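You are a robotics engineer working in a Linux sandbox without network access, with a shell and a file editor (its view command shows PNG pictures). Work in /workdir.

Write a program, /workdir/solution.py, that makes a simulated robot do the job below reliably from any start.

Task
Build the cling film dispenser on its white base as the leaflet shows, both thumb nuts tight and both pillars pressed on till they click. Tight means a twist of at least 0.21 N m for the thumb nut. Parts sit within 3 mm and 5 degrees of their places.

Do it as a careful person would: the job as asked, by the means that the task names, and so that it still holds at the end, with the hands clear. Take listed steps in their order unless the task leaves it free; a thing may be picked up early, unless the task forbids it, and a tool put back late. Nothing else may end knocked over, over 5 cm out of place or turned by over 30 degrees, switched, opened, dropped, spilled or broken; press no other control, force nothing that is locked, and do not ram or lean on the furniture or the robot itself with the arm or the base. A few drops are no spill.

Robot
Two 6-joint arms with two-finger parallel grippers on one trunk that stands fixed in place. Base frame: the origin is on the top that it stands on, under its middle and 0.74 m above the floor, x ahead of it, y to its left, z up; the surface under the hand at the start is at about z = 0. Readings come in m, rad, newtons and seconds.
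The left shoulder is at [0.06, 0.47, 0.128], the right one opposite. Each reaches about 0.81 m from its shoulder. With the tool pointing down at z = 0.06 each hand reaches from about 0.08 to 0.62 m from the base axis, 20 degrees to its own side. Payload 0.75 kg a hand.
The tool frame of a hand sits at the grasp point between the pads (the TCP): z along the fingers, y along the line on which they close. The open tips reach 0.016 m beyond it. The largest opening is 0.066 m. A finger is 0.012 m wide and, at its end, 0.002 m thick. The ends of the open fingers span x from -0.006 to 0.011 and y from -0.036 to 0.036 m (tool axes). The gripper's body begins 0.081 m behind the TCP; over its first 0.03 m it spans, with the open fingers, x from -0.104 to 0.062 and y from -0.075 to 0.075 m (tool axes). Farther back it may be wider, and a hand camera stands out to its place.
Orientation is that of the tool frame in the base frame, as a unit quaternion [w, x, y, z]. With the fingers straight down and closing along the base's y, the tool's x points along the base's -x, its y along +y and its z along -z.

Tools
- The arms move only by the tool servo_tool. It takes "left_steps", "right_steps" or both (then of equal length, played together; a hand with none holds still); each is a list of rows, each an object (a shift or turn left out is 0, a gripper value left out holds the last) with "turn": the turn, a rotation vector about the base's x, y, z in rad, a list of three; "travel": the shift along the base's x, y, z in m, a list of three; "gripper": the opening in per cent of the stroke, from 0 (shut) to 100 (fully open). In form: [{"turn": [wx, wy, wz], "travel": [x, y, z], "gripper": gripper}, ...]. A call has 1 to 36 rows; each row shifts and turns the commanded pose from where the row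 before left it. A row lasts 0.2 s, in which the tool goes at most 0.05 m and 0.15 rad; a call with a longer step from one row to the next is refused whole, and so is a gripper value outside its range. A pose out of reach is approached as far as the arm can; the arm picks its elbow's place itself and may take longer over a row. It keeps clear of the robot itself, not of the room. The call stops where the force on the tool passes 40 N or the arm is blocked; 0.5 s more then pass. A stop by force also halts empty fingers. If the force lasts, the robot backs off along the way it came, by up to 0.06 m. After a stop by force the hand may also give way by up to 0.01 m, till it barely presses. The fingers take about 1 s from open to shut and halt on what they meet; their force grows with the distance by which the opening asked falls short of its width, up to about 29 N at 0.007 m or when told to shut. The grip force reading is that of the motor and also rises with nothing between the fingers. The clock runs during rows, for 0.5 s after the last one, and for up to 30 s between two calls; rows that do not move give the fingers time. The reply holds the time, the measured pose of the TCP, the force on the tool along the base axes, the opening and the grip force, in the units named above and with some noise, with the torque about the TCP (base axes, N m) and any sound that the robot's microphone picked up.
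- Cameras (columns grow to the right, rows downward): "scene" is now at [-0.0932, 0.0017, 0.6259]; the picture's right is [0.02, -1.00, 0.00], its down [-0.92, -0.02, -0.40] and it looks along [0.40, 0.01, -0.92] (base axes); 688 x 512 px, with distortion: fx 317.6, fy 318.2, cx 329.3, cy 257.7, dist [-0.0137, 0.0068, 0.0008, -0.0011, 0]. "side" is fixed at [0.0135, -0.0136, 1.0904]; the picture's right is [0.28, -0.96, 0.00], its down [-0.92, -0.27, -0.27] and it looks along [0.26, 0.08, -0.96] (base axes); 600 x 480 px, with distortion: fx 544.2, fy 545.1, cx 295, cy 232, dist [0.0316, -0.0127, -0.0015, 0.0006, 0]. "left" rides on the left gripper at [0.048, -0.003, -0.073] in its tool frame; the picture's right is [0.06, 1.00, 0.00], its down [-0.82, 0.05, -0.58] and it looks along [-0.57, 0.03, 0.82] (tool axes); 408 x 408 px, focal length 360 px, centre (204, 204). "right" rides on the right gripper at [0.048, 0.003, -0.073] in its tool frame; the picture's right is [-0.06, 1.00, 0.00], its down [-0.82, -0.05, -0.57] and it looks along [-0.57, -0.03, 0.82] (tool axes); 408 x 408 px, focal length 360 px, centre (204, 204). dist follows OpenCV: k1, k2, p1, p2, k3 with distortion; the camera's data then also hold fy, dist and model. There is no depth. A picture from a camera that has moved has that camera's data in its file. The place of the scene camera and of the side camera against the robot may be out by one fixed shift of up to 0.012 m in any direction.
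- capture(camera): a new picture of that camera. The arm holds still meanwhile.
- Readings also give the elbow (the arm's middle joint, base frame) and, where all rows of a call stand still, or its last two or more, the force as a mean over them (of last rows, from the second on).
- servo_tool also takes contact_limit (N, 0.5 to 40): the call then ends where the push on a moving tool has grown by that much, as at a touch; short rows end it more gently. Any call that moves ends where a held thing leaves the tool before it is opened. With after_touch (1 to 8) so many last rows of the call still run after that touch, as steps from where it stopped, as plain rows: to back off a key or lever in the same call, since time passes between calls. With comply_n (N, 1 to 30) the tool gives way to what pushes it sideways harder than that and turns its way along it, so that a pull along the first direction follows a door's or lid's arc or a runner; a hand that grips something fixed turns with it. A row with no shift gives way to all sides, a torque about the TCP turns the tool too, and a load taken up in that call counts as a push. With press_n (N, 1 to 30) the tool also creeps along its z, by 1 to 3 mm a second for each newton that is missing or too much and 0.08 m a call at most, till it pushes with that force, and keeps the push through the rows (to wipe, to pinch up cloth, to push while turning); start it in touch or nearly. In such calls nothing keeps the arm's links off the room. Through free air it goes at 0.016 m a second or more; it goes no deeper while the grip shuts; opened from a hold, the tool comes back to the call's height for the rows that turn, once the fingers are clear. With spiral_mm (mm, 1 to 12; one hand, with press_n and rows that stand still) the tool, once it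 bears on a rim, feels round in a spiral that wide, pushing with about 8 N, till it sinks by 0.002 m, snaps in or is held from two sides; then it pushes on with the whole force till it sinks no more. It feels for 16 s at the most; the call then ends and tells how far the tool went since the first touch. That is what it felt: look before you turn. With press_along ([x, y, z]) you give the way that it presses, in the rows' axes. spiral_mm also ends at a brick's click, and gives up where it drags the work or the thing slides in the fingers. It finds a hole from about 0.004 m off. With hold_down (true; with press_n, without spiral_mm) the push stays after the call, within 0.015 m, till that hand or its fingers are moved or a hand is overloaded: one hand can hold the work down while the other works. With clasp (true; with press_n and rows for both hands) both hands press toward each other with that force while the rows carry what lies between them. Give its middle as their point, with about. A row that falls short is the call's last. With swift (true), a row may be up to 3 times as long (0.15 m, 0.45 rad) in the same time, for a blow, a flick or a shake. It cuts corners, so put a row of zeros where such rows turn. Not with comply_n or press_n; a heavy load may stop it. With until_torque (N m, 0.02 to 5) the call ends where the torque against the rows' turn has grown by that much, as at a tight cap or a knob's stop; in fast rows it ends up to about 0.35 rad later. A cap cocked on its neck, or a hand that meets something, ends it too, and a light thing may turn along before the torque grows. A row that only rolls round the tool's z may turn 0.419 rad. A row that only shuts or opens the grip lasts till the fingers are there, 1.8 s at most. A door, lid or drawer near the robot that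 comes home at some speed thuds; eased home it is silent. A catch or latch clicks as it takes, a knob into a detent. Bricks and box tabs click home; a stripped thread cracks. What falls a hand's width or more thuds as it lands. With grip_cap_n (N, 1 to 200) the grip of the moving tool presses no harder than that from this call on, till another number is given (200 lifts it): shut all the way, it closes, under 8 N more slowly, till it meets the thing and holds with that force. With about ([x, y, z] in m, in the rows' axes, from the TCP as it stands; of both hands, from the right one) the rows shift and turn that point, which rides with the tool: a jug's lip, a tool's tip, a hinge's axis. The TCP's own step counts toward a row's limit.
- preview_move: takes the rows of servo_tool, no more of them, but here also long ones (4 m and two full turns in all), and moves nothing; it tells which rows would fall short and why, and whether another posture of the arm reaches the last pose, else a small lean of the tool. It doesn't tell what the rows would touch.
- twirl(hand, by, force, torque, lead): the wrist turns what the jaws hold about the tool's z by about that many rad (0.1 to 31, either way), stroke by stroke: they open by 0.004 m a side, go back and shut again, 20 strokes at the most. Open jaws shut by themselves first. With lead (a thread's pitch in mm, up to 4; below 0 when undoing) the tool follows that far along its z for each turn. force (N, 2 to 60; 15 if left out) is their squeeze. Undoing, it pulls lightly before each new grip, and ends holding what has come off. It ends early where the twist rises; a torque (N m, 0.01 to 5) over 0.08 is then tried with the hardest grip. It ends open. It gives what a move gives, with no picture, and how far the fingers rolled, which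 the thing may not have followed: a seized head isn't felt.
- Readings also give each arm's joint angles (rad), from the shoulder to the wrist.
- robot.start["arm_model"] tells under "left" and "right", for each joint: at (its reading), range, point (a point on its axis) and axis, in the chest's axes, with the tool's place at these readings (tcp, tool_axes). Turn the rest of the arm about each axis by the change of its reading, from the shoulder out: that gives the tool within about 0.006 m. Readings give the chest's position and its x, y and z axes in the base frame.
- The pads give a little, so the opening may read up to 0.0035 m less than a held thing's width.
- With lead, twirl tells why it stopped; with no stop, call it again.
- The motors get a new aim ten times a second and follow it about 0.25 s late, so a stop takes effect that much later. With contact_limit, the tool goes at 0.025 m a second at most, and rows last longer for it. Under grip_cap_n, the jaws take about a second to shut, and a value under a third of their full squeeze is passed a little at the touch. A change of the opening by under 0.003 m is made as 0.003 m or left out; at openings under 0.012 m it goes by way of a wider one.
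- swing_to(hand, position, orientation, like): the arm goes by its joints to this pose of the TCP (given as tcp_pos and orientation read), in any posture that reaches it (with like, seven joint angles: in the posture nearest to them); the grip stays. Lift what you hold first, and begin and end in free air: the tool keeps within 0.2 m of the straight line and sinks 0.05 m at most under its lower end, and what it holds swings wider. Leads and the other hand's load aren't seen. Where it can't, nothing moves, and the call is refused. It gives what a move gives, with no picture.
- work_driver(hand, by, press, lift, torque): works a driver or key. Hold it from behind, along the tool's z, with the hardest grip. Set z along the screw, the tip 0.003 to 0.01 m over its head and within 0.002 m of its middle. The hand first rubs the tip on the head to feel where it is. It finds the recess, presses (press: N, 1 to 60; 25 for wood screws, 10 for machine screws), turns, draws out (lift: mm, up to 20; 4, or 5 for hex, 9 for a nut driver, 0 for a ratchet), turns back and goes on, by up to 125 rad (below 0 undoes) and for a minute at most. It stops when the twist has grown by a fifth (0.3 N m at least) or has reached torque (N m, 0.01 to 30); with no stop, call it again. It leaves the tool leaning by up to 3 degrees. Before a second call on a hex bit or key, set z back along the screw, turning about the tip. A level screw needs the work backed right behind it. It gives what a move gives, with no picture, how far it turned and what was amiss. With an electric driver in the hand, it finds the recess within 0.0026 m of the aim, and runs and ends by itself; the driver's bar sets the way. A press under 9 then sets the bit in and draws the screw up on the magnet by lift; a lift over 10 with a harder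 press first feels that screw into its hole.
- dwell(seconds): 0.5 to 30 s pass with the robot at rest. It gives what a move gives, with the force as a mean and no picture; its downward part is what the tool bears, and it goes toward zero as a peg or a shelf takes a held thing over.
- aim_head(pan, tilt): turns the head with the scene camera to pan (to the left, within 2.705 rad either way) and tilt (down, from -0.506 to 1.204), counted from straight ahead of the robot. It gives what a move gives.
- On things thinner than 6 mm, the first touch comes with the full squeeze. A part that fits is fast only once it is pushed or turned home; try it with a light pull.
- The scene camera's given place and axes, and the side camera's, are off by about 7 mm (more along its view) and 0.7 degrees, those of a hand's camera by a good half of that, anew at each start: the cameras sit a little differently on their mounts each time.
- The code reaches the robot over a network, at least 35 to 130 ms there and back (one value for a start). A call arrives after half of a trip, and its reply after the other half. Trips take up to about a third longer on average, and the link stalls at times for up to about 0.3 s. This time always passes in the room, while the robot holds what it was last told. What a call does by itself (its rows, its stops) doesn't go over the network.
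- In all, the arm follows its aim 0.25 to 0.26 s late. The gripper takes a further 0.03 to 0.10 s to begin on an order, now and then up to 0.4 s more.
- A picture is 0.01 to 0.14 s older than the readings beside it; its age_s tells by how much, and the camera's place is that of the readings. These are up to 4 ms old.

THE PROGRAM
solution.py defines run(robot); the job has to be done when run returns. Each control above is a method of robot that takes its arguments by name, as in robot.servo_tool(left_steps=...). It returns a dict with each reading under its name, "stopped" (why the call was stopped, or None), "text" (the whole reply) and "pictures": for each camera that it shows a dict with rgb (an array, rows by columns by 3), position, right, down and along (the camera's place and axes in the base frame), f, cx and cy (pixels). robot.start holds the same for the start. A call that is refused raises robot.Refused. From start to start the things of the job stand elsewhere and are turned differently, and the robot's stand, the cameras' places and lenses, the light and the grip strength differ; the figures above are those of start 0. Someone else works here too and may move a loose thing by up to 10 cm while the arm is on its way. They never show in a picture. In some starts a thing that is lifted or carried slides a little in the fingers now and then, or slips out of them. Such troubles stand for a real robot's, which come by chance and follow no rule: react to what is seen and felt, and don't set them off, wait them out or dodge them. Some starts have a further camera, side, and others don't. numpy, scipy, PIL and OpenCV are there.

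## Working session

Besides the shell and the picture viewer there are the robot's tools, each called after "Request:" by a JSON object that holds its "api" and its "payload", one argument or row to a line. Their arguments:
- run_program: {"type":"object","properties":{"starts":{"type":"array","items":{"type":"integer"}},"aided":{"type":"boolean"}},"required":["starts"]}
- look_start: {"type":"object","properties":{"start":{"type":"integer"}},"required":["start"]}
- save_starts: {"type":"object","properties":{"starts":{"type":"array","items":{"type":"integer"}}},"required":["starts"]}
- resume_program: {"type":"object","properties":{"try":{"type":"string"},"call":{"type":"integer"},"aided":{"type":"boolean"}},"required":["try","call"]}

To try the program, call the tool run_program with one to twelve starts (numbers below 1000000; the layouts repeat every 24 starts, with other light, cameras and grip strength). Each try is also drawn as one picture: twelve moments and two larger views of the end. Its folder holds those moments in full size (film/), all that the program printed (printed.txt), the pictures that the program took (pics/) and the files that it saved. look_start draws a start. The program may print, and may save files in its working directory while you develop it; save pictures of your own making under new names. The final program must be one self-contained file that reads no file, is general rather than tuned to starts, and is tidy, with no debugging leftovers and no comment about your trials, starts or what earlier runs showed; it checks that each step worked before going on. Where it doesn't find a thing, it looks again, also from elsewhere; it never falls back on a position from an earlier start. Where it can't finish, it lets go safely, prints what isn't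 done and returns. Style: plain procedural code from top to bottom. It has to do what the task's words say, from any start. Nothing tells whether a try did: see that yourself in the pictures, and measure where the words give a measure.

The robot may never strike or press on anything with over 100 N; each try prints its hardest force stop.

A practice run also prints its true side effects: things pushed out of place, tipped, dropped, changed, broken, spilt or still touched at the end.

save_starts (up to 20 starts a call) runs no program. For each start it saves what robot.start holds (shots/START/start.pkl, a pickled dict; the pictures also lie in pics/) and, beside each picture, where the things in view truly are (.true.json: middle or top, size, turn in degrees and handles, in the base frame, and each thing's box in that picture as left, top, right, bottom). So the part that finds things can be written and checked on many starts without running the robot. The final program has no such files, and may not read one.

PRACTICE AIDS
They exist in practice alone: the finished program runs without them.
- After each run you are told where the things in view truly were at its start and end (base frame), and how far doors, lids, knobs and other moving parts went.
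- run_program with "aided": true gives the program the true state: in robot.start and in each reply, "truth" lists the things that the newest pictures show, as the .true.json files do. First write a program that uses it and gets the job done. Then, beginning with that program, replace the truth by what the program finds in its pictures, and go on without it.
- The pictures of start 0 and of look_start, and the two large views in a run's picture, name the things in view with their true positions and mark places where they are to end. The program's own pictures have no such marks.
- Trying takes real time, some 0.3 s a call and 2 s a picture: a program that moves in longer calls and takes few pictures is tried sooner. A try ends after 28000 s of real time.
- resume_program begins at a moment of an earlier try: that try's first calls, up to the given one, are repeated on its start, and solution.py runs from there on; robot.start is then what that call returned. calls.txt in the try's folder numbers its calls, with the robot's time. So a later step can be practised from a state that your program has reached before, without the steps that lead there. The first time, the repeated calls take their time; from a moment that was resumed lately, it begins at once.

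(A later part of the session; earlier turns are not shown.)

Request:
{"api": "run_program", "payload": {
  "starts": [34,2,15,21],
  "aided": true
}}

```text
start 34: the program ran to its end; ended at 1942 s after 972 calls; force stops 0; side effects: fd pillar on the floor; picture: runs/024_start34/film.png
truly, at the start (base frame, m): side bracket middle [0.362, -0.146, 0.039], turned 97.0 degrees; side bracket middle [0.471, -0.304, 0.039], turned -110.0 degrees; cup ring middle [0.169, -0.309, 0.018], turned -76.0 degrees; roller middle [0.339, 0.415, 0.026], turned -80.0 degrees; guide rod middle [0.285, 0.406, 0.026], turned -80.0 degrees; roller middle [0.401, 0.426, 0.026], turned -80.0 degrees; guide rod middle [0.455, 0.435, 0.026], turned -80.0 degrees; narrow film roll middle [0.526, 0.447, 0.037], turned -80.0 degrees; thumb nut middle [0.157, -0.113, 0.01], turned -97.0 degrees; pillar middle [0.139, -0.012, 0.029], turned -89.0 degrees; thumb nut middle [0.089, -0.113, 0.01], turned -60.0 degrees; pillar middle [0.249, -0.11, 0.029], turned -57.0 degrees; roller rack middle [0.411, 0.427, 0.016], turned -80.0 degrees; ring stand middle [0.169, -0.309, 0.007], turned -76.0 degrees
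truly, at the end (base frame, m): side bracket middle [0.366, 0.223, 0.049], turned 90.0 degrees; side bracket middle [0.367, -0.023, 0.049], turned -90.0 degrees; cup ring middle [0.169, -0.309, 0.018], turned -76.0 degrees; roller middle [0.339, 0.415, 0.026], turned -80.0 degrees; guide rod middle [0.285, 0.406, 0.026], turned -80.0 degrees; roller middle [0.401, 0.426, 0.026], turned -80.0 degrees; guide rod middle [0.455, 0.435, 0.026], turned -80.0 degrees; narrow film roll middle [0.526, 0.447, 0.037], turned -80.0 degrees; thumb nut middle [0.366, 0.238, 0.026], turned -73.0 degrees; pillar middle [0.242, 0.168, 0.039], turned -98.0 degrees; thumb nut middle [0.366, -0.038, 0.026], turned -107.0 degrees; pillar middle [0.217, -0.333, -0.73], turned -102.0 degrees; roller rack middle [0.411, 0.427, 0.016], turned -80.0 degrees; ring stand middle [0.169, -0.309, 0.007], turned -76.0 degrees
Not done: right pillar, cup ring, far roller, near roller, far rod, near rod, film roll

start 2: the program ran to its end; ended at 1655 s after 743 calls; force stops 0; side effects: none; picture: runs/024_start2/film.png
truly, at the start (base frame, m): side bracket middle [0.367, -0.219, 0.039], turned 84.0 degrees; side bracket middle [0.45, -0.358, 0.039], turned -116.0 degrees; cup ring middle [0.263, -0.381, 0.018], turned -74.0 degrees; roller middle [0.377, 0.391, 0.026], turned -107.0 degrees; guide rod middle [0.325, 0.407, 0.026], turned -107.0 degrees; roller middle [0.437, 0.374, 0.026], turned -107.0 degrees; guide rod middle [0.489, 0.358, 0.026], turned -107.0 degrees; narrow film roll middle [0.559, 0.337, 0.037], turned -107.0 degrees; thumb nut middle [0.084, -0.125, 0.01], turned -76.0 degrees; pillar middle [0.154, -0.154, 0.029], turned -122.0 degrees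; thumb nut middle [0.181, -0.21, 0.01], turned -82.0 degrees; pillar middle [0.244, -0.234, 0.029], turned -107.0 degrees; roller rack middle [0.447, 0.37, 0.016], turned -107.0 degrees; leaflet middle [0.571, -0.043, 0.133], turned -92.0 degrees; ring stand middle [0.263, -0.381, 0.007], turned -74.0 degrees
truly, at the end (base frame, m): side bracket middle [0.365, 0.173, 0.049], turned 90.0 degrees; side bracket middle [0.366, -0.073, 0.049], turned -90.0 degrees; cup ring middle [0.241, 0.05, 0.059], turned 90.0 degrees; roller middle [0.377, 0.391, 0.026], turned -107.0 degrees; guide rod middle [0.325, 0.407, 0.026], turned -107.0 degrees; roller middle [0.437, 0.374, 0.026], turned -107.0 degrees; guide rod middle [0.489, 0.358, 0.026], turned -107.0 degrees; narrow film roll middle [0.559, 0.337, 0.037], turned -107.0 degrees; thumb nut middle [0.366, 0.188, 0.026], turned -99.0 degrees; pillar middle [0.242, 0.118, 0.039], turned -70.0 degrees; thumb nut middle [0.366, -0.088, 0.026], turned -99.0 degrees; pillar middle [0.242, -0.018, 0.039], turned -123.0 degrees; ring stand middle [0.263, -0.381, 0.007], turned -74.0 degrees; roller rack middle [0.447, 0.37, 0.016], turned -107.0 degrees
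Not done: cup ring, far roller, near roller, far rod, near rod, film roll

start 15: the program ran to its end; ended at 1353 s after 591 calls; force stops 0; side effects: none; picture: runs/024_start15/film.png
truly, at the start (base frame, m): side bracket middle [0.364, -0.18, 0.039], turned 92.0 degrees; side bracket middle [0.424, -0.372, 0.039], turned -121.0 degrees; cup ring middle [0.239, -0.39, 0.018], turned -55.0 degrees; roller middle [0.315, 0.387, 0.026], turned -78.0 degrees; guide rod middle [0.261, 0.376, 0.026], turned -78.0 degrees; roller middle [0.375, 0.4, 0.026], turned -78.0 degrees; guide rod middle [0.429, 0.411, 0.026], turned -78.0 degrees; narrow film roll middle [0.5, 0.426, 0.037], turned -78.0 degrees; thumb nut middle [0.261, -0.241, 0.01], turned -107.0 degrees; pillar middle [0.15, -0.145, 0.029], turned -76.0 degrees; thumb nut middle [0.235, -0.156, 0.01], turned -66.0 degrees; pillar middle [0.141, -0.201, 0.029], turned -124.0 degrees; leaflet middle [0.572, 0.018, 0.133], turned -94.0 degrees; roller rack middle [0.386, 0.402, 0.016], turned -78.0 degrees; ring stand middle [0.239, -0.39, 0.007], turned -55.0 degrees
truly, at the end (base frame, m): side bracket middle [0.366, 0.172, 0.049], turned 90.0 degrees; side bracket middle [0.365, -0.073, 0.049], turned -90.0 degrees; cup ring middle [0.239, -0.39, 0.018], turned -55.0 degrees; roller middle [0.315, 0.387, 0.026], turned -78.0 degrees; guide rod middle [0.261, 0.376, 0.026], turned -78.0 degrees; roller middle [0.375, 0.4, 0.026], turned -78.0 degrees; guide rod middle [0.429, 0.411, 0.026], turned -78.0 degrees; narrow film roll middle [0.5, 0.426, 0.037], turned -78.0 degrees; thumb nut middle [0.366, -0.088, 0.026], turned -97.0 degrees; pillar middle [0.15, -0.145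, 0.029], turned -76.0 degrees; thumb nut middle [0.366, 0.188, 0.026], turned -59.0 degrees; pillar middle [0.275, 0.108, 0.02], turned 82.0 degrees; ring stand middle [0.239, -0.39, 0.007], turned -55.0 degrees; roller rack middle [0.386, 0.402, 0.016], turned -78.0 degrees
Not done: left pillar, right pillar, cup ring, far roller, near roller, far rod, near rod, film roll

start 21: the program ran to its end; ended at 1587 s after 687 calls; force stops 0; side effects: none; picture: runs/024_start21/film.png
truly, at the start (base frame, m): side bracket middle [0.37, -0.197, 0.039], turned 94.0 degrees; side bracket middle [0.428, -0.343, 0.039], turned -52.0 degrees; cup ring middle [0.246, -0.404, 0.018], turned -105.0 degrees; roller middle [0.369, 0.375, 0.026], turned -103.0 degrees; guide rod middle [0.315, 0.387, 0.026], turned -103.0 degrees; roller middle [0.429, 0.361, 0.026], turned -103.0 degrees; guide rod middle [0.483, 0.349, 0.026], turned -103.0 degrees; narrow film roll middle [0.553, 0.333, 0.037], turned -103.0 degrees; thumb nut middle [0.104, -0.039, 0.01], turned -84.0 degrees; pillar middle [0.151, -0.044, 0.029], turned -62.0 degrees; thumb nut middle [0.068, -0.147, 0.01], turned -56.0 degrees; pillar middle [0.146, -0.167, 0.029], turned -71.0 degrees; roller rack middle [0.44, 0.359, 0.016], turned -103.0 degrees; leaflet middle [0.581, -0.001, 0.133], turned -91.0 degrees; ring stand middle [0.246, -0.404, 0.007], turned -105.0 degrees
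truly, at the end (base frame, m): side bracket middle [0.366, 0.173, 0.049], turned 90.0 degrees; side bracket middle [0.366, -0.072, 0.049], turned -90.0 degrees; cup ring middle [0.246, -0.404, 0.018], turned -105.0 degrees; roller middle [0.369, 0.375, 0.026], turned -103.0 degrees; guide rod middle [0.315, 0.387, 0.026], turned -103.0 degrees; roller middle [0.429, 0.361, 0.026], turned -103.0 degrees; guide rod middle [0.483, 0.349, 0.026], turned -103.0 degrees; narrow film roll middle [0.553, 0.333, 0.037], turned -103.0 degrees; thumb nut middle [0.366, 0.188, 0.026], turned -16.0 degrees; pillar middle [0.242, 0.118, 0.039], turned -37.0 degrees; thumb nut middle [0.366, -0.088, 0.026], turned -93.0 degrees; pillar middle [0.109, -0.188, 0.01], turned -61.0 degrees; ring stand middle [0.246, -0.404, 0.007], turned -105.0 degrees; roller rack middle [0.44, 0.359, 0.016], turned -103.0 degrees
Not done: right pillar, cup ring, far roller, near roller, far rod, near rod, film roll
```

```bash
cd /workdir && for s in 34 2 15 21; do echo == $s; sed -n '/Done: right thumb nut/,$p' runs/024_start$s/trace.txt | grep -v "^  base\|errors\|^survey\|lower\|fit_held\|gripped\|level\|press\|spigot" | sed 's/ q \[.*\] / /; s/ sd .*//; s/array//g; s/np\.//g' | uniq | cut -c1-170 | head -75; done
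```

```text
== 34
Done: right thumb nut
carry left pillar cost 0.0  lean 0.0 477
  locate pillar 1.00 [ 0.95 -0.38 -0.02] [-0.05  0.02 -1.59]
INJECT pick pillar [([0.103, -0.035, 0.01], -58.0, 90), ([0.249, -0.11, 0.029], -57.0, 0)] 493
CARRY FAILED   493
  look over pillar [ 0.14 -0.02] [(([126.79, -32.57,  10.  ]), -59, True_, 0.21)] 499
NOT BUILT  500
carry right pillar cost 19.3 relay lean -0.0 501
  locate pillar 0.00 [0. 0. 0.] [0. 0. 0.]
CARRY FAILED   504
NOT BUILT relay 508
carry left pillar cost 1.2  lean 12.0 509
  locate pillar 0.36 [ 4.73 -8.49 -0.01] [ 0.31  0.18 -0.11]
CARRY FAILED   512
  look over pillar [ 0.08 -0.09] [(([103.09, -92.59,  10.  ]), -57, True_, 0.13)] 516
NOT BUILT  517
carry right pillar cost 14.0 relay lean -0.0 518
  locate pillar 1.00 [0.9  1.31 0.15] [-0.04  0.07  0.16]
  at bottom True [-0.41  1.13 -0.66] [ 0.29 -0.22  0.09]
   >> 541 servo_tool ["right hand out of reach, approached as far as the arm can: row 5 (row 5: the arm can't take that pose from this posture; short by 0.007 m and 0.035
STOPPED None
NOT BUILT relay 544
carry left pillar cost 0.0  lean 0.0 545
  locate pillar 0.94 [-0.49  1.17 -0.05] [-0.06 -0.1   2.5 ]
INJECT seat pillar [([0.242, 0.168, 0.04], -128.0, 0), ([0.249, -0.11, 0.029], -57.0, 0)] 562
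CARRY FAILED taken  562
  look over pillar [0.24 0.16] [(([241.9 , 156.09,  10.  ]), 0, False_, 0.13)] 568
NOT BUILT  569
carry left pillar cost 0.1  lean 0.0 570
  locate pillar 0.94 [ 1.85 -0.81  0.06] [0.01 0.01 0.47]
  at bottom True [ 0.08 -0.47  0.06] [-0.25 -0.12 -0.08]
   >> 605 servo_tool ['heard: snap']
  seated pillar 0.92 [-0.11  0.12 -0.03] [-0.02 -0.02  0.04]
Done: left pillar
carry right pillar cost 0.0  lean 0.0 613
  locate pillar 1.00 [ 1.89 -0.27 -0.02] [0.12 0.03 1.3 ]
   >> 627 dwell ['heard: thud, thud']
INJECT pick pillar [([0.242, 0.168, 0.039], -98.0, 0), ([0.217, -0.333, -0.73], -102.0, 90)] 629
CARRY FAILED   629
  look over pillar [ 0.25 -0.12] [] 635
NOT BUILT  636
  look over pillar (0.15, float64(0.12)) [] 645
  look over pillar (0.22, float64(0.36)) [] 647
  look over pillar (0.45, float64(0.4)) [] 649
  look over pillar (0.4, float64(0.12)) [] 651
  look over pillar (0.15, float64(-0.12)) [] 654
  look over pillar (0.22, float64(-0.36)) [] 656
  look over pillar (0.45, float64(-0.4)) [] 658
  look over pillar (0.4, float64(-0.12)) [] 660
NO PLAN
  look over pillar (0.15, float64(0.12)) [] 671
  look over pillar (0.22, float64(0.36)) [] 673
  look over pillar (0.45, float64(0.4)) [] 675
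  look over pillar (0.4, float64(0.12)) [] 677
  look over pillar (0.15, float64(-0.12)) [] 680
  look over pillar (0.22, float64(-0.36)) [] 682
  look over pillar (0.45, float64(-0.4)) [] 684
  look over pillar (0.4, float64(-0.12)) [] 686
NO PLAN
  look over pillar (0.15, float64(0.12)) [] 697
  look over pillar (0.22, float64(0.36)) [] 699
  look over pillar (0.45, float64(0.4)) [] 701
  look over pillar (0.4, float64(0.12)) [] 703
  look over pillar (0.15, float64(-0.12)) [] 706
  look over pillar (0.22, float64(-0.36)) [] 708
  look over pillar (0.45, float64(-0.4)) [] 710
  look over pillar (0.4, float64(-0.12)) [] 712
NO PLAN
  look over pillar (0.15, float64(0.12)) [] 723
  look over pillar (0.22, float64(0.36)) [] 725
  look over pillar (0.45, float64(0.4)) [] 727
  look over pillar (0.4, float64(0.12)) [] 729
  look over pillar (0.15, float64(-0.12)) [] 732
  look over pillar (0.22, float64(-0.36)) [] 734
  look over pillar (0.45, float64(-0.4)) [] 736
== 2
Done: right thumb nut
carry right pillar cost 4.0  lean 23.0 479
  locate pillar 1.00 [ 0.99  0.16 -0.08] [ 0.17  0.14 -2.69]
INJECT pick pillar [([0.154, -0.154, 0.029], -122.0, 0), ([0.245, -0.235, 0.029], -100.0, 0)] 494
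CARRY FAILED   494
  look over pillar [ 0.25 -0.24] [(([ 252.93, -242.35,   -0.  ]), 0, False_, 0.21)] 500
NOT BUILT  501
carry right pillar cost 4.0  lean 23.0 502
  locate pillar 1.00 [ 1.19  0.48 -0.06] [ 0.15  0.26 -2.4 ]
INJECT seat pillar [([0.242, 0.118, 0.04], -68.0, 0), ([0.245, -0.235, 0.029], -100.0, 0)] 518
CARRY FAILED taken  518
  look over pillar [0.24 0.11] [(([248.88, 112.28,  10.  ]), 0, False_, 0.11)] 524
NOT BUILT  525
carry left pillar cost 0.0  lean 0.0 526
  locate pillar 0.98 [ 2.   -0.33  0.01] [0.02 0.01 0.98]
SLID 543
  at bottom True [ 0.13 -0.5  -0.18] [-1.52 -0.64  0.03]
   >> 557 servo_tool ['heard: snap']
  seated pillar 0.95 [-0.08 -0.13 -0.03] [-0.02 -0.   -0.08]
Done: left pillar
carry right pillar cost 0.0  lean 0.0 565
  locate pillar 1.00 [ 1.36  0.84 -0.03] [0.16 0.07 0.24]
INJECT pick pillar [([0.242, 0.118, 0.039], -70.0, 0), ([0.232, -0.155, 0.01], -171.0, 90)] 580
CARRY FAILED   580
  look over pillar [ 0.25 -0.24] [(([ 244.83, -190.74,   10.  ]), -170, True_, 0.1)] 586
NOT BUILT  587
carry right pillar cost 16.9 relay lean -0.0 588
  locate pillar 1.00 [-0.68  1.66  0.14] [ 0.06  0.   -0.29]
   >> 596 servo_tool ["right hand out of reach, approached as far as the arm can: row 31 (row 31: the arm can't take that pose from this posture; short by 0.006 m and 0.0
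STOPPED None
CARRY FAILED taken holding 597
NOT BUILT relay 612
carry right pillar cost 0.0  lean 0.0 613
  locate pillar 0.20 [3.92 5.95 0.02] [-0.03  0.02 -0.9 ]
CARRY FAILED   615
  look over pillar [ 0.23 -0.17] [(([ 244.01, -191.53,   10.  ]), -170, True_, 0.1)] 619
NOT BUILT  620
carry right pillar cost 16.9 relay lean -0.0 621
  locate pillar 1.00 [-0.63  0.77  0.1 ] [ 0.03 -0.   -0.09]
  at bottom True [ 1.84  1.9  -0.22] [ 0.44 -0.33 -0.18]
NOT BUILT relay 645
carry left pillar cost 0.0  lean 0.0 646
  locate pillar 0.96 [ 2.22  0.92 -0.11] [-0.08 -0.02  1.53]
  at bottom True [ 0.31 -0.33  0.96] [ 0.2  -0.03 -0.04]
   >> 681 servo_tool ['heard: snap']
  seated pillar 0.97 [ 0.21  0.01 -0.02] [ 0.03  0.01 -0.04]
Done: right pillar
carry right ring cost 2.3  lean -8.0 689
  locate ring 0.90 [-0.07  1.56  0.01] [ 0.03  0.27 -0.07]
INJECT pick ring [([0.268, -0.388, 0.018], -74.0, 0)] 706
CARRY FAILED   706
NOT BUILT  711
carry right ring cost 2.3  lean -8.0 712
  locate ring 0.96 [-0.73  1.33  0.08] [-0.15  0.24  0.05]
INJECT seat ring [([0.241, 0.05, 0.059], 90.0, 0)] 727
CARRY FAILED taken  727
NOT BUILT  732
NO PLAN
Not done: cup ring, far roller, near roller, far rod, near rod, film roll
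== 15
Done: right thumb nut
carry right pillar cost 4.0  lean 23.0 469
  locate pillar 0.98 [ 1.8  -0.93 -0.  ] [ 0.09  0.16 -1.32]
INJECT pick pillar [([0.15, -0.145, 0.029], -76.0, 0), ([0.18, -0.21, 0.01], -106.0, 90)] 483
CARRY FAILED   483
  look over pillar [ 0.15 -0.2 ] [(([ 162.09, -198.55,   10.  ]), 74, True_, 0.11)] 489
NOT BUILT  490
carry right pillar cost 13.9 relay lean -0.0 491
  locate pillar 1.00 [-0.53 -0.83 -0.12] [0.01 0.05 0.37]
  at bottom True [0.41 0.49 0.61] [-0.19  0.16  0.14]
NOT BUILT relay 522
carry right pillar cost 4.1  lean 23.0 523
  locate pillar 0.98 [ 0.12  0.21 -0.18] [ 0.14  0.1  -3.3 ]
INJECT seat pillar [([0.15, -0.145, 0.029], -76.0, 0), ([0.275, 0.108, 0.02], 82.0, 90)] 538
CARRY FAILED taken  538
  look over pillar [0.26 0.12] [(([257.88, 115.48,  20.  ]), 81, True_, 0.07)] 544
NOT BUILT  545
NO PLAN
carry left pillar cost 0.0  lean 0.0 547
  locate pillar 0.20 [-5.27  5.    0.  ] [ 0.01 -0.02  0.49]
CARRY FAILED   549
  look over pillar [0.27 0.11] [(([256.98, 113.52,  20.  ]), 82, True_, 0.07)] 553
NOT BUILT  554
NO PLAN
carry left pillar cost 0.1  lean 0.0 556
  locate pillar 0.20 [ 9.07  4.96 -0.02] [-0.07 -0.02 -0.67]
CARRY FAILED   558
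  look over pillar [0.27 0.11] [(([257.47, 113.42,  20.  ]), 82, True_, 0.07)] 562
NOT BUILT  563
NO PLAN
carry left pillar cost 0.2  lean 0.0 565
  locate pillar 0.34 [-5.52  6.07 -0.  ] [ 0.11 -0.01 -0.2 ]
CARRY FAILED   567
  look over pillar [0.27 0.11] [(([257.41, 113.87,  20.  ]), 82, True_, 0.08)] 571
NOT BUILT  572
NO PLAN
carry left pillar cost 0.3  lean 0.0 574
  locate pillar 0.22 [6.23 3.63 0.01] [0.08 0.   1.63]
CARRY FAILED   576
  look over pillar [0.27 0.11] [(([256.68, 113.73,  20.  ]), 82, True_, 0.07)] 580
NOT BUILT  581
NO PLAN
carry left pillar cost 0.5  lean 0.0 583
  locate pillar 0.17 [ 6.07  6.01 -0.01] [-0.03  0.   -0.27]
CARRY FAILED   586
  look over pillar [0.27 0.11] [(([256.91, 113.73,  20.  ]), 82, True_, 0.06)] 590
NOT BUILT  591
NO PLAN
Not done: left pillar, right pillar, cup ring, far roller, near roller, far rod, near rod, film roll
== 21
Done: right thumb nut
carry left pillar cost 0.0  lean 0.0 437
  locate pillar 0.98 [ 0.87 -0.86  0.11] [ 0.03  0.17 -0.55]
INJECT pick pillar [([0.151, -0.046, 0.029], -57.0, 0), ([0.146, -0.167, 0.029], -71.0, 0)] 454
CARRY FAILED   454
  look over pillar [ 0.16 -0.04] [(([162.09, -47.12,  -0.  ]), 0, False_, 0.23)] 460
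NOT BUILT  461
carry left pillar cost 0.0  lean 0.0 462
  locate pillar 1.00 [ 1.   -1.19  0.14] [ 0.03  0.21 -2.04]
INJECT seat pillar [([0.242, 0.118, 0.04], -39.0, 0), ([0.146, -0.167, 0.029], -71.0, 0)] 477
CARRY FAILED taken  477
  look over pillar [0.25 0.12] [(([253.69, 116.72,  10.  ]), 0, False_, 0.11)] 483
NOT BUILT  484
carry left pillar cost 0.0  lean 0.0 485
  locate pillar 0.98 [ 1.68 -0.87  0.08] [ 0.01  0.09 -1.54]
  at bottom True [-0.25 -0.31  0.23] [-0.44 -0.15 -0.02]
   >> 515 servo_tool ['heard: snap']
  seated pillar 0.97 [-0.34 -0.15 -0.01] [-0.02  0.01 -0.09]
Done: left pillar
carry right pillar cost 0.0  lean 0.0 523
  locate pillar 0.98 [ 1.63 -0.2   0.06] [0.06 0.19 0.89]
INJECT pick pillar [([0.242, 0.118, 0.039], -37.0, 0), ([0.109, -0.188, 0.01], -61.0, 90)] 541
CARRY FAILED   541
  look over pillar [ 0.16 -0.17] [] 547
NOT BUILT  548
carry right pillar cost 0.0  lean 0.0 549
  locate pillar 0.10 [  3.84 -12.9   -0.01] [ 0.01 -0.01 -0.03]
CARRY FAILED   551
  look over pillar [ 0.12 -0.17] [(([ 105.52, -196.16,   10.  ]), 119, True_, 0.49)] 555
NOT BUILT  556
carry right pillar cost 0.0  lean 0.0 557
  locate pillar 0.12 [  0.15 -15.75   0.  ] [ 0.01  0.01 -0.82]
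CARRY FAILED   559
  look over pillar [ 0.12 -0.17] [] 563
NOT BUILT  564
carry right pillar cost 0.0  lean 0.0 565
  locate pillar 0.16 [ 4.25 -3.89  0.  ] [-0.   -0.01  0.57]
CARRY FAILED   567
  look over pillar [ 0.11 -0.19] [(([ 105.93, -195.34,   10.  ]), 119, True_, 0.5)] 571
NOT BUILT  572
carry right pillar cost 0.0  lean 0.0 573
  locate pillar 0.16 [ -3.54 -14.76  -0.  ] [ 0.03 -0.01  0.31]
CARRY FAILED   575
  look over pillar [ 0.11 -0.19] [] 579
NOT BUILT  580
  look over pillar (0.15, float64(0.12)) [(([ 140.83, -176.12,   10.  ]), -36, True_, 0.52)] 589
  look over pillar (0.22, float64(0.36)) [] 591
  look over pillar (0.45, float64(0.4)) [] 593
  look over pillar (0.4, float64(0.12)) [] 595
  look over pillar (0.15, float64(-0.12)) [(([ 144.82, -174.21,   10.  ]), -61, True_, 0.52)] 598
  look over pillar (0.22, float64(-0.36)) [] 600
  look over pillar (0.45, float64(-0.4)) [] 602
  look over pillar (0.4, float64(-0.12)) [] 604
NO PLAN
carry right pillar cost 0.1  lean 0.0 607
  locate pillar 0.08 [  6.31 -10.56  -0.  ] [0.   0.   0.04]
CARRY FAILED   609
  look over pillar [ 0.12 -0.17] [(([ 105.66, -195.87,   10.  ]), 119, True_, 0.5)] 613
NOT BUILT  614
carry right pillar cost 0.1  lean 0.0 615
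  locate pillar 0.30 [  2.4  -13.98  -0.01] [-0.05 -0.02  0.35]
CARRY FAILED   617
  look over pillar [ 0.12 -0.17] [] 621
NOT BUILT  622
carry right pillar cost 0.1  lean 0.0 623
  locate pillar 0.16 [0.21 0.34 0.  ] [ 0.01 -0.03  0.64]
CARRY FAILED   625
  look over pillar [ 0.11 -0.19] [(([ 105.38, -196.1 ,   10.  ]), 119, True_, 0.53)] 629
NOT BUILT  630
carry right pillar cost 0.1  lean 0.0 631
  locate pillar 0.16 [ 0.4  -1.89 -0.  ] [ 0.03  0.04 -0.89]
CARRY FAILED   633
  look over pillar [ 0.11 -0.19] [] 637
NOT BUILT  638
  look over pillar (0.15, float64(0.12)) [] 647
```

```bash
cd /workdir && ls && wc -l src/*.py && cat mk.sh mki.sh final.py
```

```text
G.pkl
G2.pkl
__pycache__
an1.py
an10.py
an11.py
an12.py
an13.py
an14.py
an15.py
an16.py
an17.py
an18.py
an19.py
an2.py
an20.py
an21.py
an22.py
an23.py
an24.py
an25.py
an26.py
an27.py
an28.py
an29.py
an3.py
an30.py
an31.py
an32.py
an33.py
an34.py
an35.py
an36.py
an37.py
an38.py
an39.py
an4.py
an40.py
an41.py
an42.py
an5.py
an6.py
an7.py
an8.py
an9.py
cams5.pkl
e1.py
e2.py
e3.py
e4.py
e5.py
ed.py
fallback_v1.py
final.py
fingerviews.pkl
init5.pkl
mk.sh
mki.sh
nutviews.pkl
pics
pillarviews.pkl
pnp9.pkl
runs
shots
show.py
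solution.py
src
src_v1
src_v2
src_v3
src_v4
src_v5
src_v6
start0
stats.sh
tools.py
v
  103 src/a_geom.py
   75 src/b_shapes.py
  222 src/c_vision.py
  250 src/d_arm.py
   31 src/dev.py
   21 src/devlog.py
  114 src/e_scene.py
   65 src/exp.py
  240 src/f_hand.py
  174 src/g_plan.py
  233 src/h_work.py
  125 src/i_main.py
   40 src/inject.py
   33 src/kin.py
   35 src/models_dev.py
  121 src/x_main.py
 1882 total
cd /workdir; cat src/a_geom.py src/devlog.py src/b_shapes.py src/c_vision.py src/d_arm.py src/e_scene.py src/f_hand.py src/g_plan.py src/h_work.py src/${1:-i_main}.py > solution.py; python -m py_compile solution.py
cd /workdir; bash mk.sh; cat src/inject.py >> solution.py; echo "$1" >> solution.py; python -m py_compile solution.py
import re
names='a_geom b_shapes c_vision d_arm e_scene f_hand g_plan h_work i_main'.split()
import os
names=[n for n in 'a_geom b_shapes c_vision d_arm e_scene f_hand g_plan h_work h_zright i_main'.split() if os.path.exists(f'src/{n}.py')]
text=''.join(open(f'src/{n}.py').read() for n in names)
text='\n'.join(l.rstrip() for l in text.split('\n') if not l.rstrip().endswith('# DEV'))
text=re.sub(r'\n{4,}','\n\n\n',text).rstrip()+'\n'
text=re.sub(r'\n+(# -{20,})',r'\n\n\n\1',text)
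open('solution.py','w').write(text)
```

```bash
cd /workdir && cat src/i_main.py src/h_work.py
```

```text
# ---------------------------------------------------------------- the job

def job_steps():
    """The leaflet's steps in their order: name, kind of part, and its seat on the base."""
    def seat(x, y, z=0.0, yaw=0):
        return flat(x * MM, y * MM, z * MM, yaw * DEG)

    sides, ends = (('left', 1), ('right', -1)), (('far', 1), ('near', -1))
    steps = [(name + ' side bracket', 'bracket', seat(STUD[0], s * (WALL_Y + 3), 0, 90 - 90 * s)) for name, s in sides]
    steps += [(name + ' thumb nut', 'nut', seat(STUD[0], s * STUD[1], 6)) for name, s in sides]
    steps += [(name + ' pillar', 'pillar', seat(PEG[0], s * PEG[1])) for name, s in sides]
    steps += [('cup ring', 'ring', seat(PEG[0], 0, 45, 90))]
    for kind in ('roller', 'rod'):
        steps += [(name + ' ' + kind, kind, seat(STUD[0] + s * SLOTS[kind], 0, 67, 90)) for name, s in ends]
    return steps + [('film roll', 'film', seat(STUD[0], 0, 103.3, 90))]


def set_up(cell):
    """Moves the hands out of the view, finds the base and the things, and calibrates both arms."""
    if not all(swing_aside(arm) for arm in cell['arms'].values()):
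        return False
    for glance in GLANCES:
        picture = scene_picture(cell, glance)
        found = find_base(picture)
        if found:
            break
    else:
        return False
    cell['base'], cell['scene_error'], cell['balance'] = found
    leaflet = find_leaflet(scene_view(cell, picture), cell['base'])
    cell['things'] = [{'kind': 'robot', 'T': np.eye(4)}, {'kind': 'base', 'T': cell['base']}, {'kind': 'leaflet', 'T': leaflet}]
    survey(cell, COUNTS)
    return all(learn_arm(cell, arm) for arm in cell['arms'].values())


def carry(cell, plan):
    """Takes the thing to the plan's end and lets it go there; false if that failed."""
    arm, thing = plan['arm'], plan['thing']
    thing['T'], thing['seen'] = plan['start'], False
    print('carry', arm['side'], thing['kind'], 'cost %.1f' % plan['cost'], 'relay' * plan['relay'], 'lean', (plan['grip'][0, 2] / DEG).round(), 'q', solve(arm, thing['T'] @ plan['grip']), solve(arm, plan['end'] @ plan['grip']), len(CALLS))  # DEV
    taken = take(cell, arm, thing, plan['grip'])
    origin = thing['T'] @ plan['grip']
    if taken and put(cell, arm, plan['end'], DESCENT['relay' if plan['relay'] else thing['kind']]):
        if tipped(thing):
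            roll_upright(arm, plan['end'])
        else:
            let_go(arm)
            thing['T'] = plan['end']
        thing['seen'] = True
        return True
    print('CARRY FAILED', 'taken' * taken, 'holding' * holding(arm), len(CALLS))  # DEV
    arm['shunned'].append(plan['end' if taken else 'start'] @ plan['grip'])
    if arm['held']:
        put_back(arm, origin)
    return False


def fasten(cell, carrier, thing, seat):
    """Tightens a nut or presses a pillar home, with the arm of that side; true once it is fast and down."""
    arm, is_nut = cell['arms']['left' if (inv(cell['base']) @ seat)[1, 3] > 0 else 'right'], thing['kind'] == 'nut'
    if arm is not carrier:
        park(carrier)
    for _ in range(3):
        fast = tighten(arm, seat) if is_nut else press(cell, arm, thing, seat)
        withdraw(arm)
        down = seated(cell, arm, thing, seat)
        thing['threaded'] = is_nut and (fast or (thing['seen'] and thing['T'][2, 3] < seat[2, 3] + 5 * MM))
        if (fast and down) or not thing['threaded']:
            break
    park(arm)
    return fast and down


def build(cell, kind, seat):
    """Gets one part into its seat, fastens it and checks it; tries again where that fails."""
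    for _ in range(10):
        survey(cell, [kind])
        plan = choose(cell, kind, seat)
        if plan is None and missing(cell, kind):
            scout(cell, kind)
            plan = choose(cell, kind, seat)
        if plan is None:
            print('NO PLAN')  # DEV
            cell['things'], cell['misses'] = [thing for thing in cell['things'] if not tipped(thing)], []
            continue
        arm, thing = plan['arm'], plan['thing']
        done = carry(cell, plan) and not plan['relay']
        withdraw(arm)
        if kind in TIPPED and not thing['seen'] and not tipped(thing):
            look_again(cell, arm, thing)
        if done and (kind == 'nut' or (kind == 'pillar' and not arm['clicked'])):
            done = fasten(cell, arm, thing, seat)
        else:
            done = done and seated(cell, arm, thing, plan['end'])
            park(arm)
        if done:
            thing.update(T=seat, seen=True, built=True)
            return True
        print('NOT BUILT', 'relay' * plan['relay'], len(CALLS))  # DEV
        if thing.get('threaded'):
            break
    return False


def run(robot):
    robot = Spy(robot)  # DEV
    np.set_printoptions(linewidth=200, suppress=True, precision=2)  # DEV
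    cell = {'robot': robot, 'arms': {side: make_arm(robot, side) for side in ('left', 'right')},
            'head': robot.start['head pan, tilt'], 'glance': GLANCES[0], 'misses': []}
    steps = job_steps()
    ready = set_up(cell)
    while ready and steps and build(cell, steps[0][1], cell['base'] @ steps[0][2]):
        print('Done:', steps.pop(0)[0])
    print('Not done: ' + ', '.join(step[0] for step in steps) if steps else 'The dispenser is built.')
    return cell  # DEV


job = run  # DEV
def run(robot):  # DEV
    cell = None  # DEV
    try: cell = job(robot)  # DEV
    except Exception: print(traceback.format_exc())  # DEV
    dump(cell)  # DEV


# ---------------------------------------------------------------- taking and putting

# Heights over the seat, in mm: where a thing first touches, how far it is fed, and under which it counts as down.
DESCENT = {'bracket': (21.2, -3, 2), 'nut': (15.2, 8.5, 11), 'pillar': (13.7, -3, 5), 'ring': (13, -3, 2),
           'rod': (17.5, -3, 8), 'roller': (28, -3, 8), 'film': (10, -3, 2), 'relay': (0, -3, 2)}


def holding(arm):
    return arm['held'] is not None and -5.5 < arm['width'] / MM - THICKNESS[arm['held']['kind']] < 3


def rise(arm, height):
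    """Goes up that far, or as far as the arm reaches; an empty hand backs off along its fingers."""
    for share in (1, 0.8, 0.6, 0.4):
        goal = raised(tool(arm), share * height) if arm['held'] else backed(tool(arm), share * height)
        if norm(wrist_offset(arm, goal)) < 0.598:
            return move(arm, goal, 0.05)
    return False


def let_go(arm, spare=2.5):
    """Slackens the arm and opens the fingers a little."""
    thing, here = arm['held'], tool(arm)
    play(arm, [aim_for(arm, arm['q'], 0)] * 2)
    set_fingers(arm, open_for(thing['kind'], spare))
    thing['T'], arm['held'] = here @ arm['grasp'], None


def withdraw(arm):
    rise(arm, 0.06)
    set_fingers(arm, FULL_OPENING)


def hover(arm, T):
    """Brings the open hand over this pose, or as near to there as it reaches."""
    above = backed(T, 0.05)
    wrist = wrist_offset(arm, above)
    above[:2, 3] -= 1.2 * wrist[:2] * max(0.0, 1 - 0.59 / norm(wrist))
    return travel(arm, above, FULL_OPENING)


def approach(cell, arm, thing, grip):
    """Measures the thing from right above its grip; a lying thing is first seen from nearer its end."""
    along = across = 8 * MM
    if thing['kind'] in LYING:
        if not hover(arm, upright(thing) @ pointing((0.03, 0, 0.05))) or not locate(cell, arm, thing, along, across):
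            return False
        along, across = 0.5 * MM, 3 * MM
    for _ in range(3):
        before = thing['T'] @ grip
        if not hover(arm, before) or not locate(cell, arm, thing, along, across):
            return False
        if norm(gap(thing['T'] @ grip, before)[:3]) < 4 * MM:
            break
        along, across = min(along, 3 * MM), 3 * MM
    return True


def take(cell, arm, thing, grip):
    """Finds the thing under the hand, grips it and lifts it; false if it isn't held then."""
    if not approach(cell, arm, thing, grip):
        cell['misses'].append(dict(thing))
        return False
    kind, goal = thing['kind'], thing['T'] @ grip
    if apply(goal, hand_points(open_for(kind, 6)))[:, 2].min() < -1 * MM:
        thing['seen'] = True
        return False
    top = max(piece['points'][:, 2].max() for piece in solids([thing]))
    if not set_fingers(arm, open_for(kind, 6)) or not move(arm, backed(goal, min(0.035, top + 0.021 - goal[2, 3]))):
        return False
    settle(arm, backed(goal, tool(arm)[2, 3] - goal[2, 3]), (0.7 if kind == 'film' else 1.2) * MM, 5 * MM, 1.2 * DEG, tries=4)
    if not move(arm, goal, 0.035, learn=0.3) or not settle(arm, goal, 0.8 * MM, 1.5 * MM, 1.0 * DEG):
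        return False
    set_fingers(arm, (THICKNESS[kind] - 4.5) * MM if kind == 'film' else 0)
    slip = gap(inv(tool(arm)) @ goal @ PADS, PADS) * (1, 0, 1, 0, 1, 0)
    arm['held'], arm['grasp'] = thing, nudged(PADS, slip) @ inv(grip @ PADS)
    print('  gripped', kind, 'w %.1f' % (arm['width'] * 1000), gap(tool(arm), goal)[:3] * 1000, gap(tool(arm), goal)[3:] / DEG)  # DEV
    if not holding(arm):
        let_go(arm, 6)
        return False
    note_grasp(cell, arm)
    return rise(arm, 0.045) and holding(arm)


def lower(arm, goal, start, end):
    """Feeds the held thing down in short stages, between two heights over its goal; gives the height where it rests."""
    for height in np.linspace(start, end, int((start - end) / (6 * MM)) + 2)[1:]:
        moved_on = move(arm, raised(goal, height), 0.016, learn=0)
        above = tool(arm)[2, 3] - goal[2, 3]
        print('   lower %.1f' % (height * 1000), gap(tool(arm), goal)[:3] * 1000, gap(tool(arm), goal)[3:] / DEG)  # DEV
        if not moved_on or above > height + 4 * MM:
            break
    return above


def line_up(cell, arm, seat, height, first_grasp):
    """Brings the held thing over its seat and measures both; false if it is lost, out of reach or has swung far."""
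    for _ in range(3):
        before = seat @ inv(arm['grasp'])
        if norm(gap(arm['grasp'], first_grasp)[3:]) > 17 * DEG or not travel(arm, raised(before, height)) or not holding(arm):
            return False
        view = hand_view(arm)
        check_grasp(cell, arm, view)
        sight_base(cell, arm, view, solids(other for other in cell['things'] if other['kind'] != 'base'))
        if norm(gap(seat @ inv(arm['grasp']), before) / (1, 1, 2, 10, 10, 10)) < 3 * MM:
            break
    return True


def put(cell, arm, seat, descent):
    """Lowers the held thing into its seat, lifting it and aiming anew where it catches; true once it is down."""
    entry, depth, slack = np.array(descent) * MM
    kind, first_grasp, arm['clicked'] = arm['held']['kind'], arm['grasp'], False
    for attempt in range(6):
        if not line_up(cell, arm, seat, entry + 10 * MM, first_grasp):
            return False
        offset = 1.1 * MM * (attempt > 1) * (kind != 'film') * rot((0, 0, attempt * np.pi / 2))[:, 0]
        goal = pose(offset) @ seat @ inv(arm['grasp'])
        settle(arm, raised(goal, entry + 4 * MM), height=2 * MM, point=arm['grasp'][:3, 3])
        down = lower(arm, goal, entry + 4 * MM, depth) < slack
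        if kind == 'pillar' and arm['clicked']:
            return True
        if down and holding(arm):
            made_out = check_grasp(cell, arm, hand_view(arm))
            miss = gap(tool(arm) @ arm['grasp'], seat)
            print('  at bottom', made_out, miss[:3] * 1000, miss[3:] / DEG)  # DEV
            centred = kind not in LYING or abs(miss[:3] @ seat[:3, 0]) < 1.3 * MM
            if (made_out and centred or attempt > 1) and miss[2] < slack + 2 * MM and norm(miss[3:5]) < 3.5 * DEG:
                return True
        move(arm, raised(goal, entry + 10 * MM), 0.03)
    return False


def roll_upright(arm, T):
    """Rolls the held bracket, which lies on its wall at T, onto its foot; the fingers ease it over as they open."""
    bracket = arm['held']
    for goal, opening in roll_stages(T, inv(arm['grasp'])):
        if not move(arm, goal, 0.03, opening, learn=0.3):
            let_go(arm)
            return
        print('   roll', gap(tool(arm), goal)[:3] * 1000, gap(tool(arm), goal)[3:] / DEG, arm['width'], len(CALLS))  # DEV
    arm['held'], bracket['T'] = None, T @ inv(TIPPED['bracket']) @ pose((0, 2.9 * MM, 0))


def put_back(arm, origin):
    """Frees a hand: what it still holds is set down with the tool at the pose where it was gripped."""
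    if holding(arm):
        travel(arm, raised(origin, 0.045))
        settle(arm, raised(origin, 0.035), 1 * MM, 3 * MM, 1 * DEG, tries=4)
        lower(arm, origin, 0.035, -3 * MM)
    let_go(arm)


# ---------------------------------------------------------------- fastening

FINGERTIP, SPIGOT_GRIP, SPIGOT_OPENING = np.array([4.5, 0, 16]) * MM, 47.5 * MM, 26 * MM
NUT_GRIP, NUT_OPENING, STROKE, FULL_TWIST, LEAST_TWIST = 27.5 * MM, 35 * MM, 0.55, 0.42, 0.3


def press(cell, arm, pillar, seat):
    """Holds a pillar by its spigot, fingertips at its shoulder, and pushes ever harder; true once it has clicked."""
    grip = pointing((0, 0, SPIGOT_GRIP)) @ pose(-FINGERTIP)
    goal = best_turn(arm, 'pillar', seat, grip, 3, around(cell, pillar))[1] @ grip
    if not travel(arm, raised(goal, 0.025), SPIGOT_OPENING):
        return False
    settle(arm, raised(goal, 0.02), 1.0 * MM, 5 * MM, 1.0 * DEG, tries=4)
    if not move(arm, goal, 0.035, learn=0.3):
        return False
    settle(arm, goal, 0.7 * MM, 1.2 * MM, 1.0 * DEG, FINGERTIP)
    set_fingers(arm, 0)
    start = tool(arm)  # DEV
    print('  spigot w %.1f' % (arm['width'] * 1000), gap(start, goal)[:3] * 1000)  # DEV
    arm['clicked'], q, bend = False, arm['q'], -jacobian(arm, FINGERTIP)[2] / STIFFNESS
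    for force in range(4, 35, 3):
        if arm['clicked'] or not 4 * MM < arm['width'] < 10 * MM:
            break
        if not play(arm, [aim_for(arm, q + force * bend, np.clip(force * bend / FRICTION, -1, 1))] * 3):
            break
        print('   press', gap(tool(arm), start)[:3] * 1000, arm['reply'][arm['side'] + '_wrist_force'], force)  # DEV
    play(arm, [aim_for(arm, arm['q'], 0)] * 2)
    set_fingers(arm, SPIGOT_OPENING)
    return arm['clicked']


def roll_wrist(arm, q, start, end, **options):
    """Turns the last joint alone, from one angle to another."""
    way = np.eye(6)[5] * np.sign(end - start)
    angles = np.linspace(start, end, int(abs(end - start) / 0.13) + 2)[1:]
    return play(arm, [aim_for(arm, np.r_[q[:5], angle], way) for angle in angles], **options)


def load_nut(arm, q, last):
    """Turns on in small steps, as far as the stroke goes; true once the wrist has felt the full twist."""
    angle, twists, step = arm['q'][5], [], 0.03 * arm['hand']
    while (last - angle) / step > -4:
        roll_wrist(arm, q, angle, angle + step)
        angle += step
        twists.append(arm['reply'][arm['side'] + '_moment'][2])
        print('   load %.3f' % (angle - arm['q'][5]), arm['reply'][arm['side'] + '_moment'], arm['width'])  # DEV
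        if twists[-1] > FULL_TWIST or sum(twist > LEAST_TWIST for twist in twists) > 6:
            return True
    return False


def tighten(arm, seat):
    """Screws the nut in this seat down stroke by stroke; true once it is tight."""
    middle = pointing(seat[:3, 3] + (0, 0, NUT_GRIP), yaw_of(seat) - np.sign(arm['points'][1][1]) * np.pi / 2)
    q = solve(arm, middle)
    if q is None or not travel(arm, raised(middle, 0.03), NUT_OPENING + 6 * MM):
        return False
    settle(arm, raised(middle, 0.025), 1.0 * MM, 5 * MM, 1.0 * DEG, tries=4)
    if not move(arm, middle, 0.035, learn=0.3):
        return False
    first, last = q[5] - STROKE * arm['hand'], q[5] + STROKE * arm['hand']
    for stroke in range(50):
        path = [np.r_[arm['q'][:5], angle] for angle in np.linspace(arm['q'][5], first, 9)]
        follow(arm, path, NUT_OPENING, wait=True)
        settle(arm, tool(arm, np.r_[q[:5], arm['q'][5]]), 0.8 * MM, 2 * MM, 1.0 * DEG, tries=4)
        set_fingers(arm, 0)
        if abs(arm['width'] / MM + 1 - THICKNESS['nut']) > 4:
            break
        here = arm['q']
        free = roll_wrist(arm, here, here[5], last, until_torque=0.12)
        print('   stroke', stroke, free, gap(tool(arm), middle)[:3] * 1000, '%.3f' % (last - arm['q'][5]), arm['reply'][arm['side'] + '_moment'], arm['width'])  # DEV
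        if (not free or arm['reply'][arm['side'] + '_moment'][2] > 0.15) and load_nut(arm, here, last):
            play(arm, [aim_for(arm, arm['q'], 0)] * 2)
            set_fingers(arm, NUT_OPENING)
            move(arm, middle, learn=0)
            return True
    set_fingers(arm, NUT_OPENING)
    return False
```

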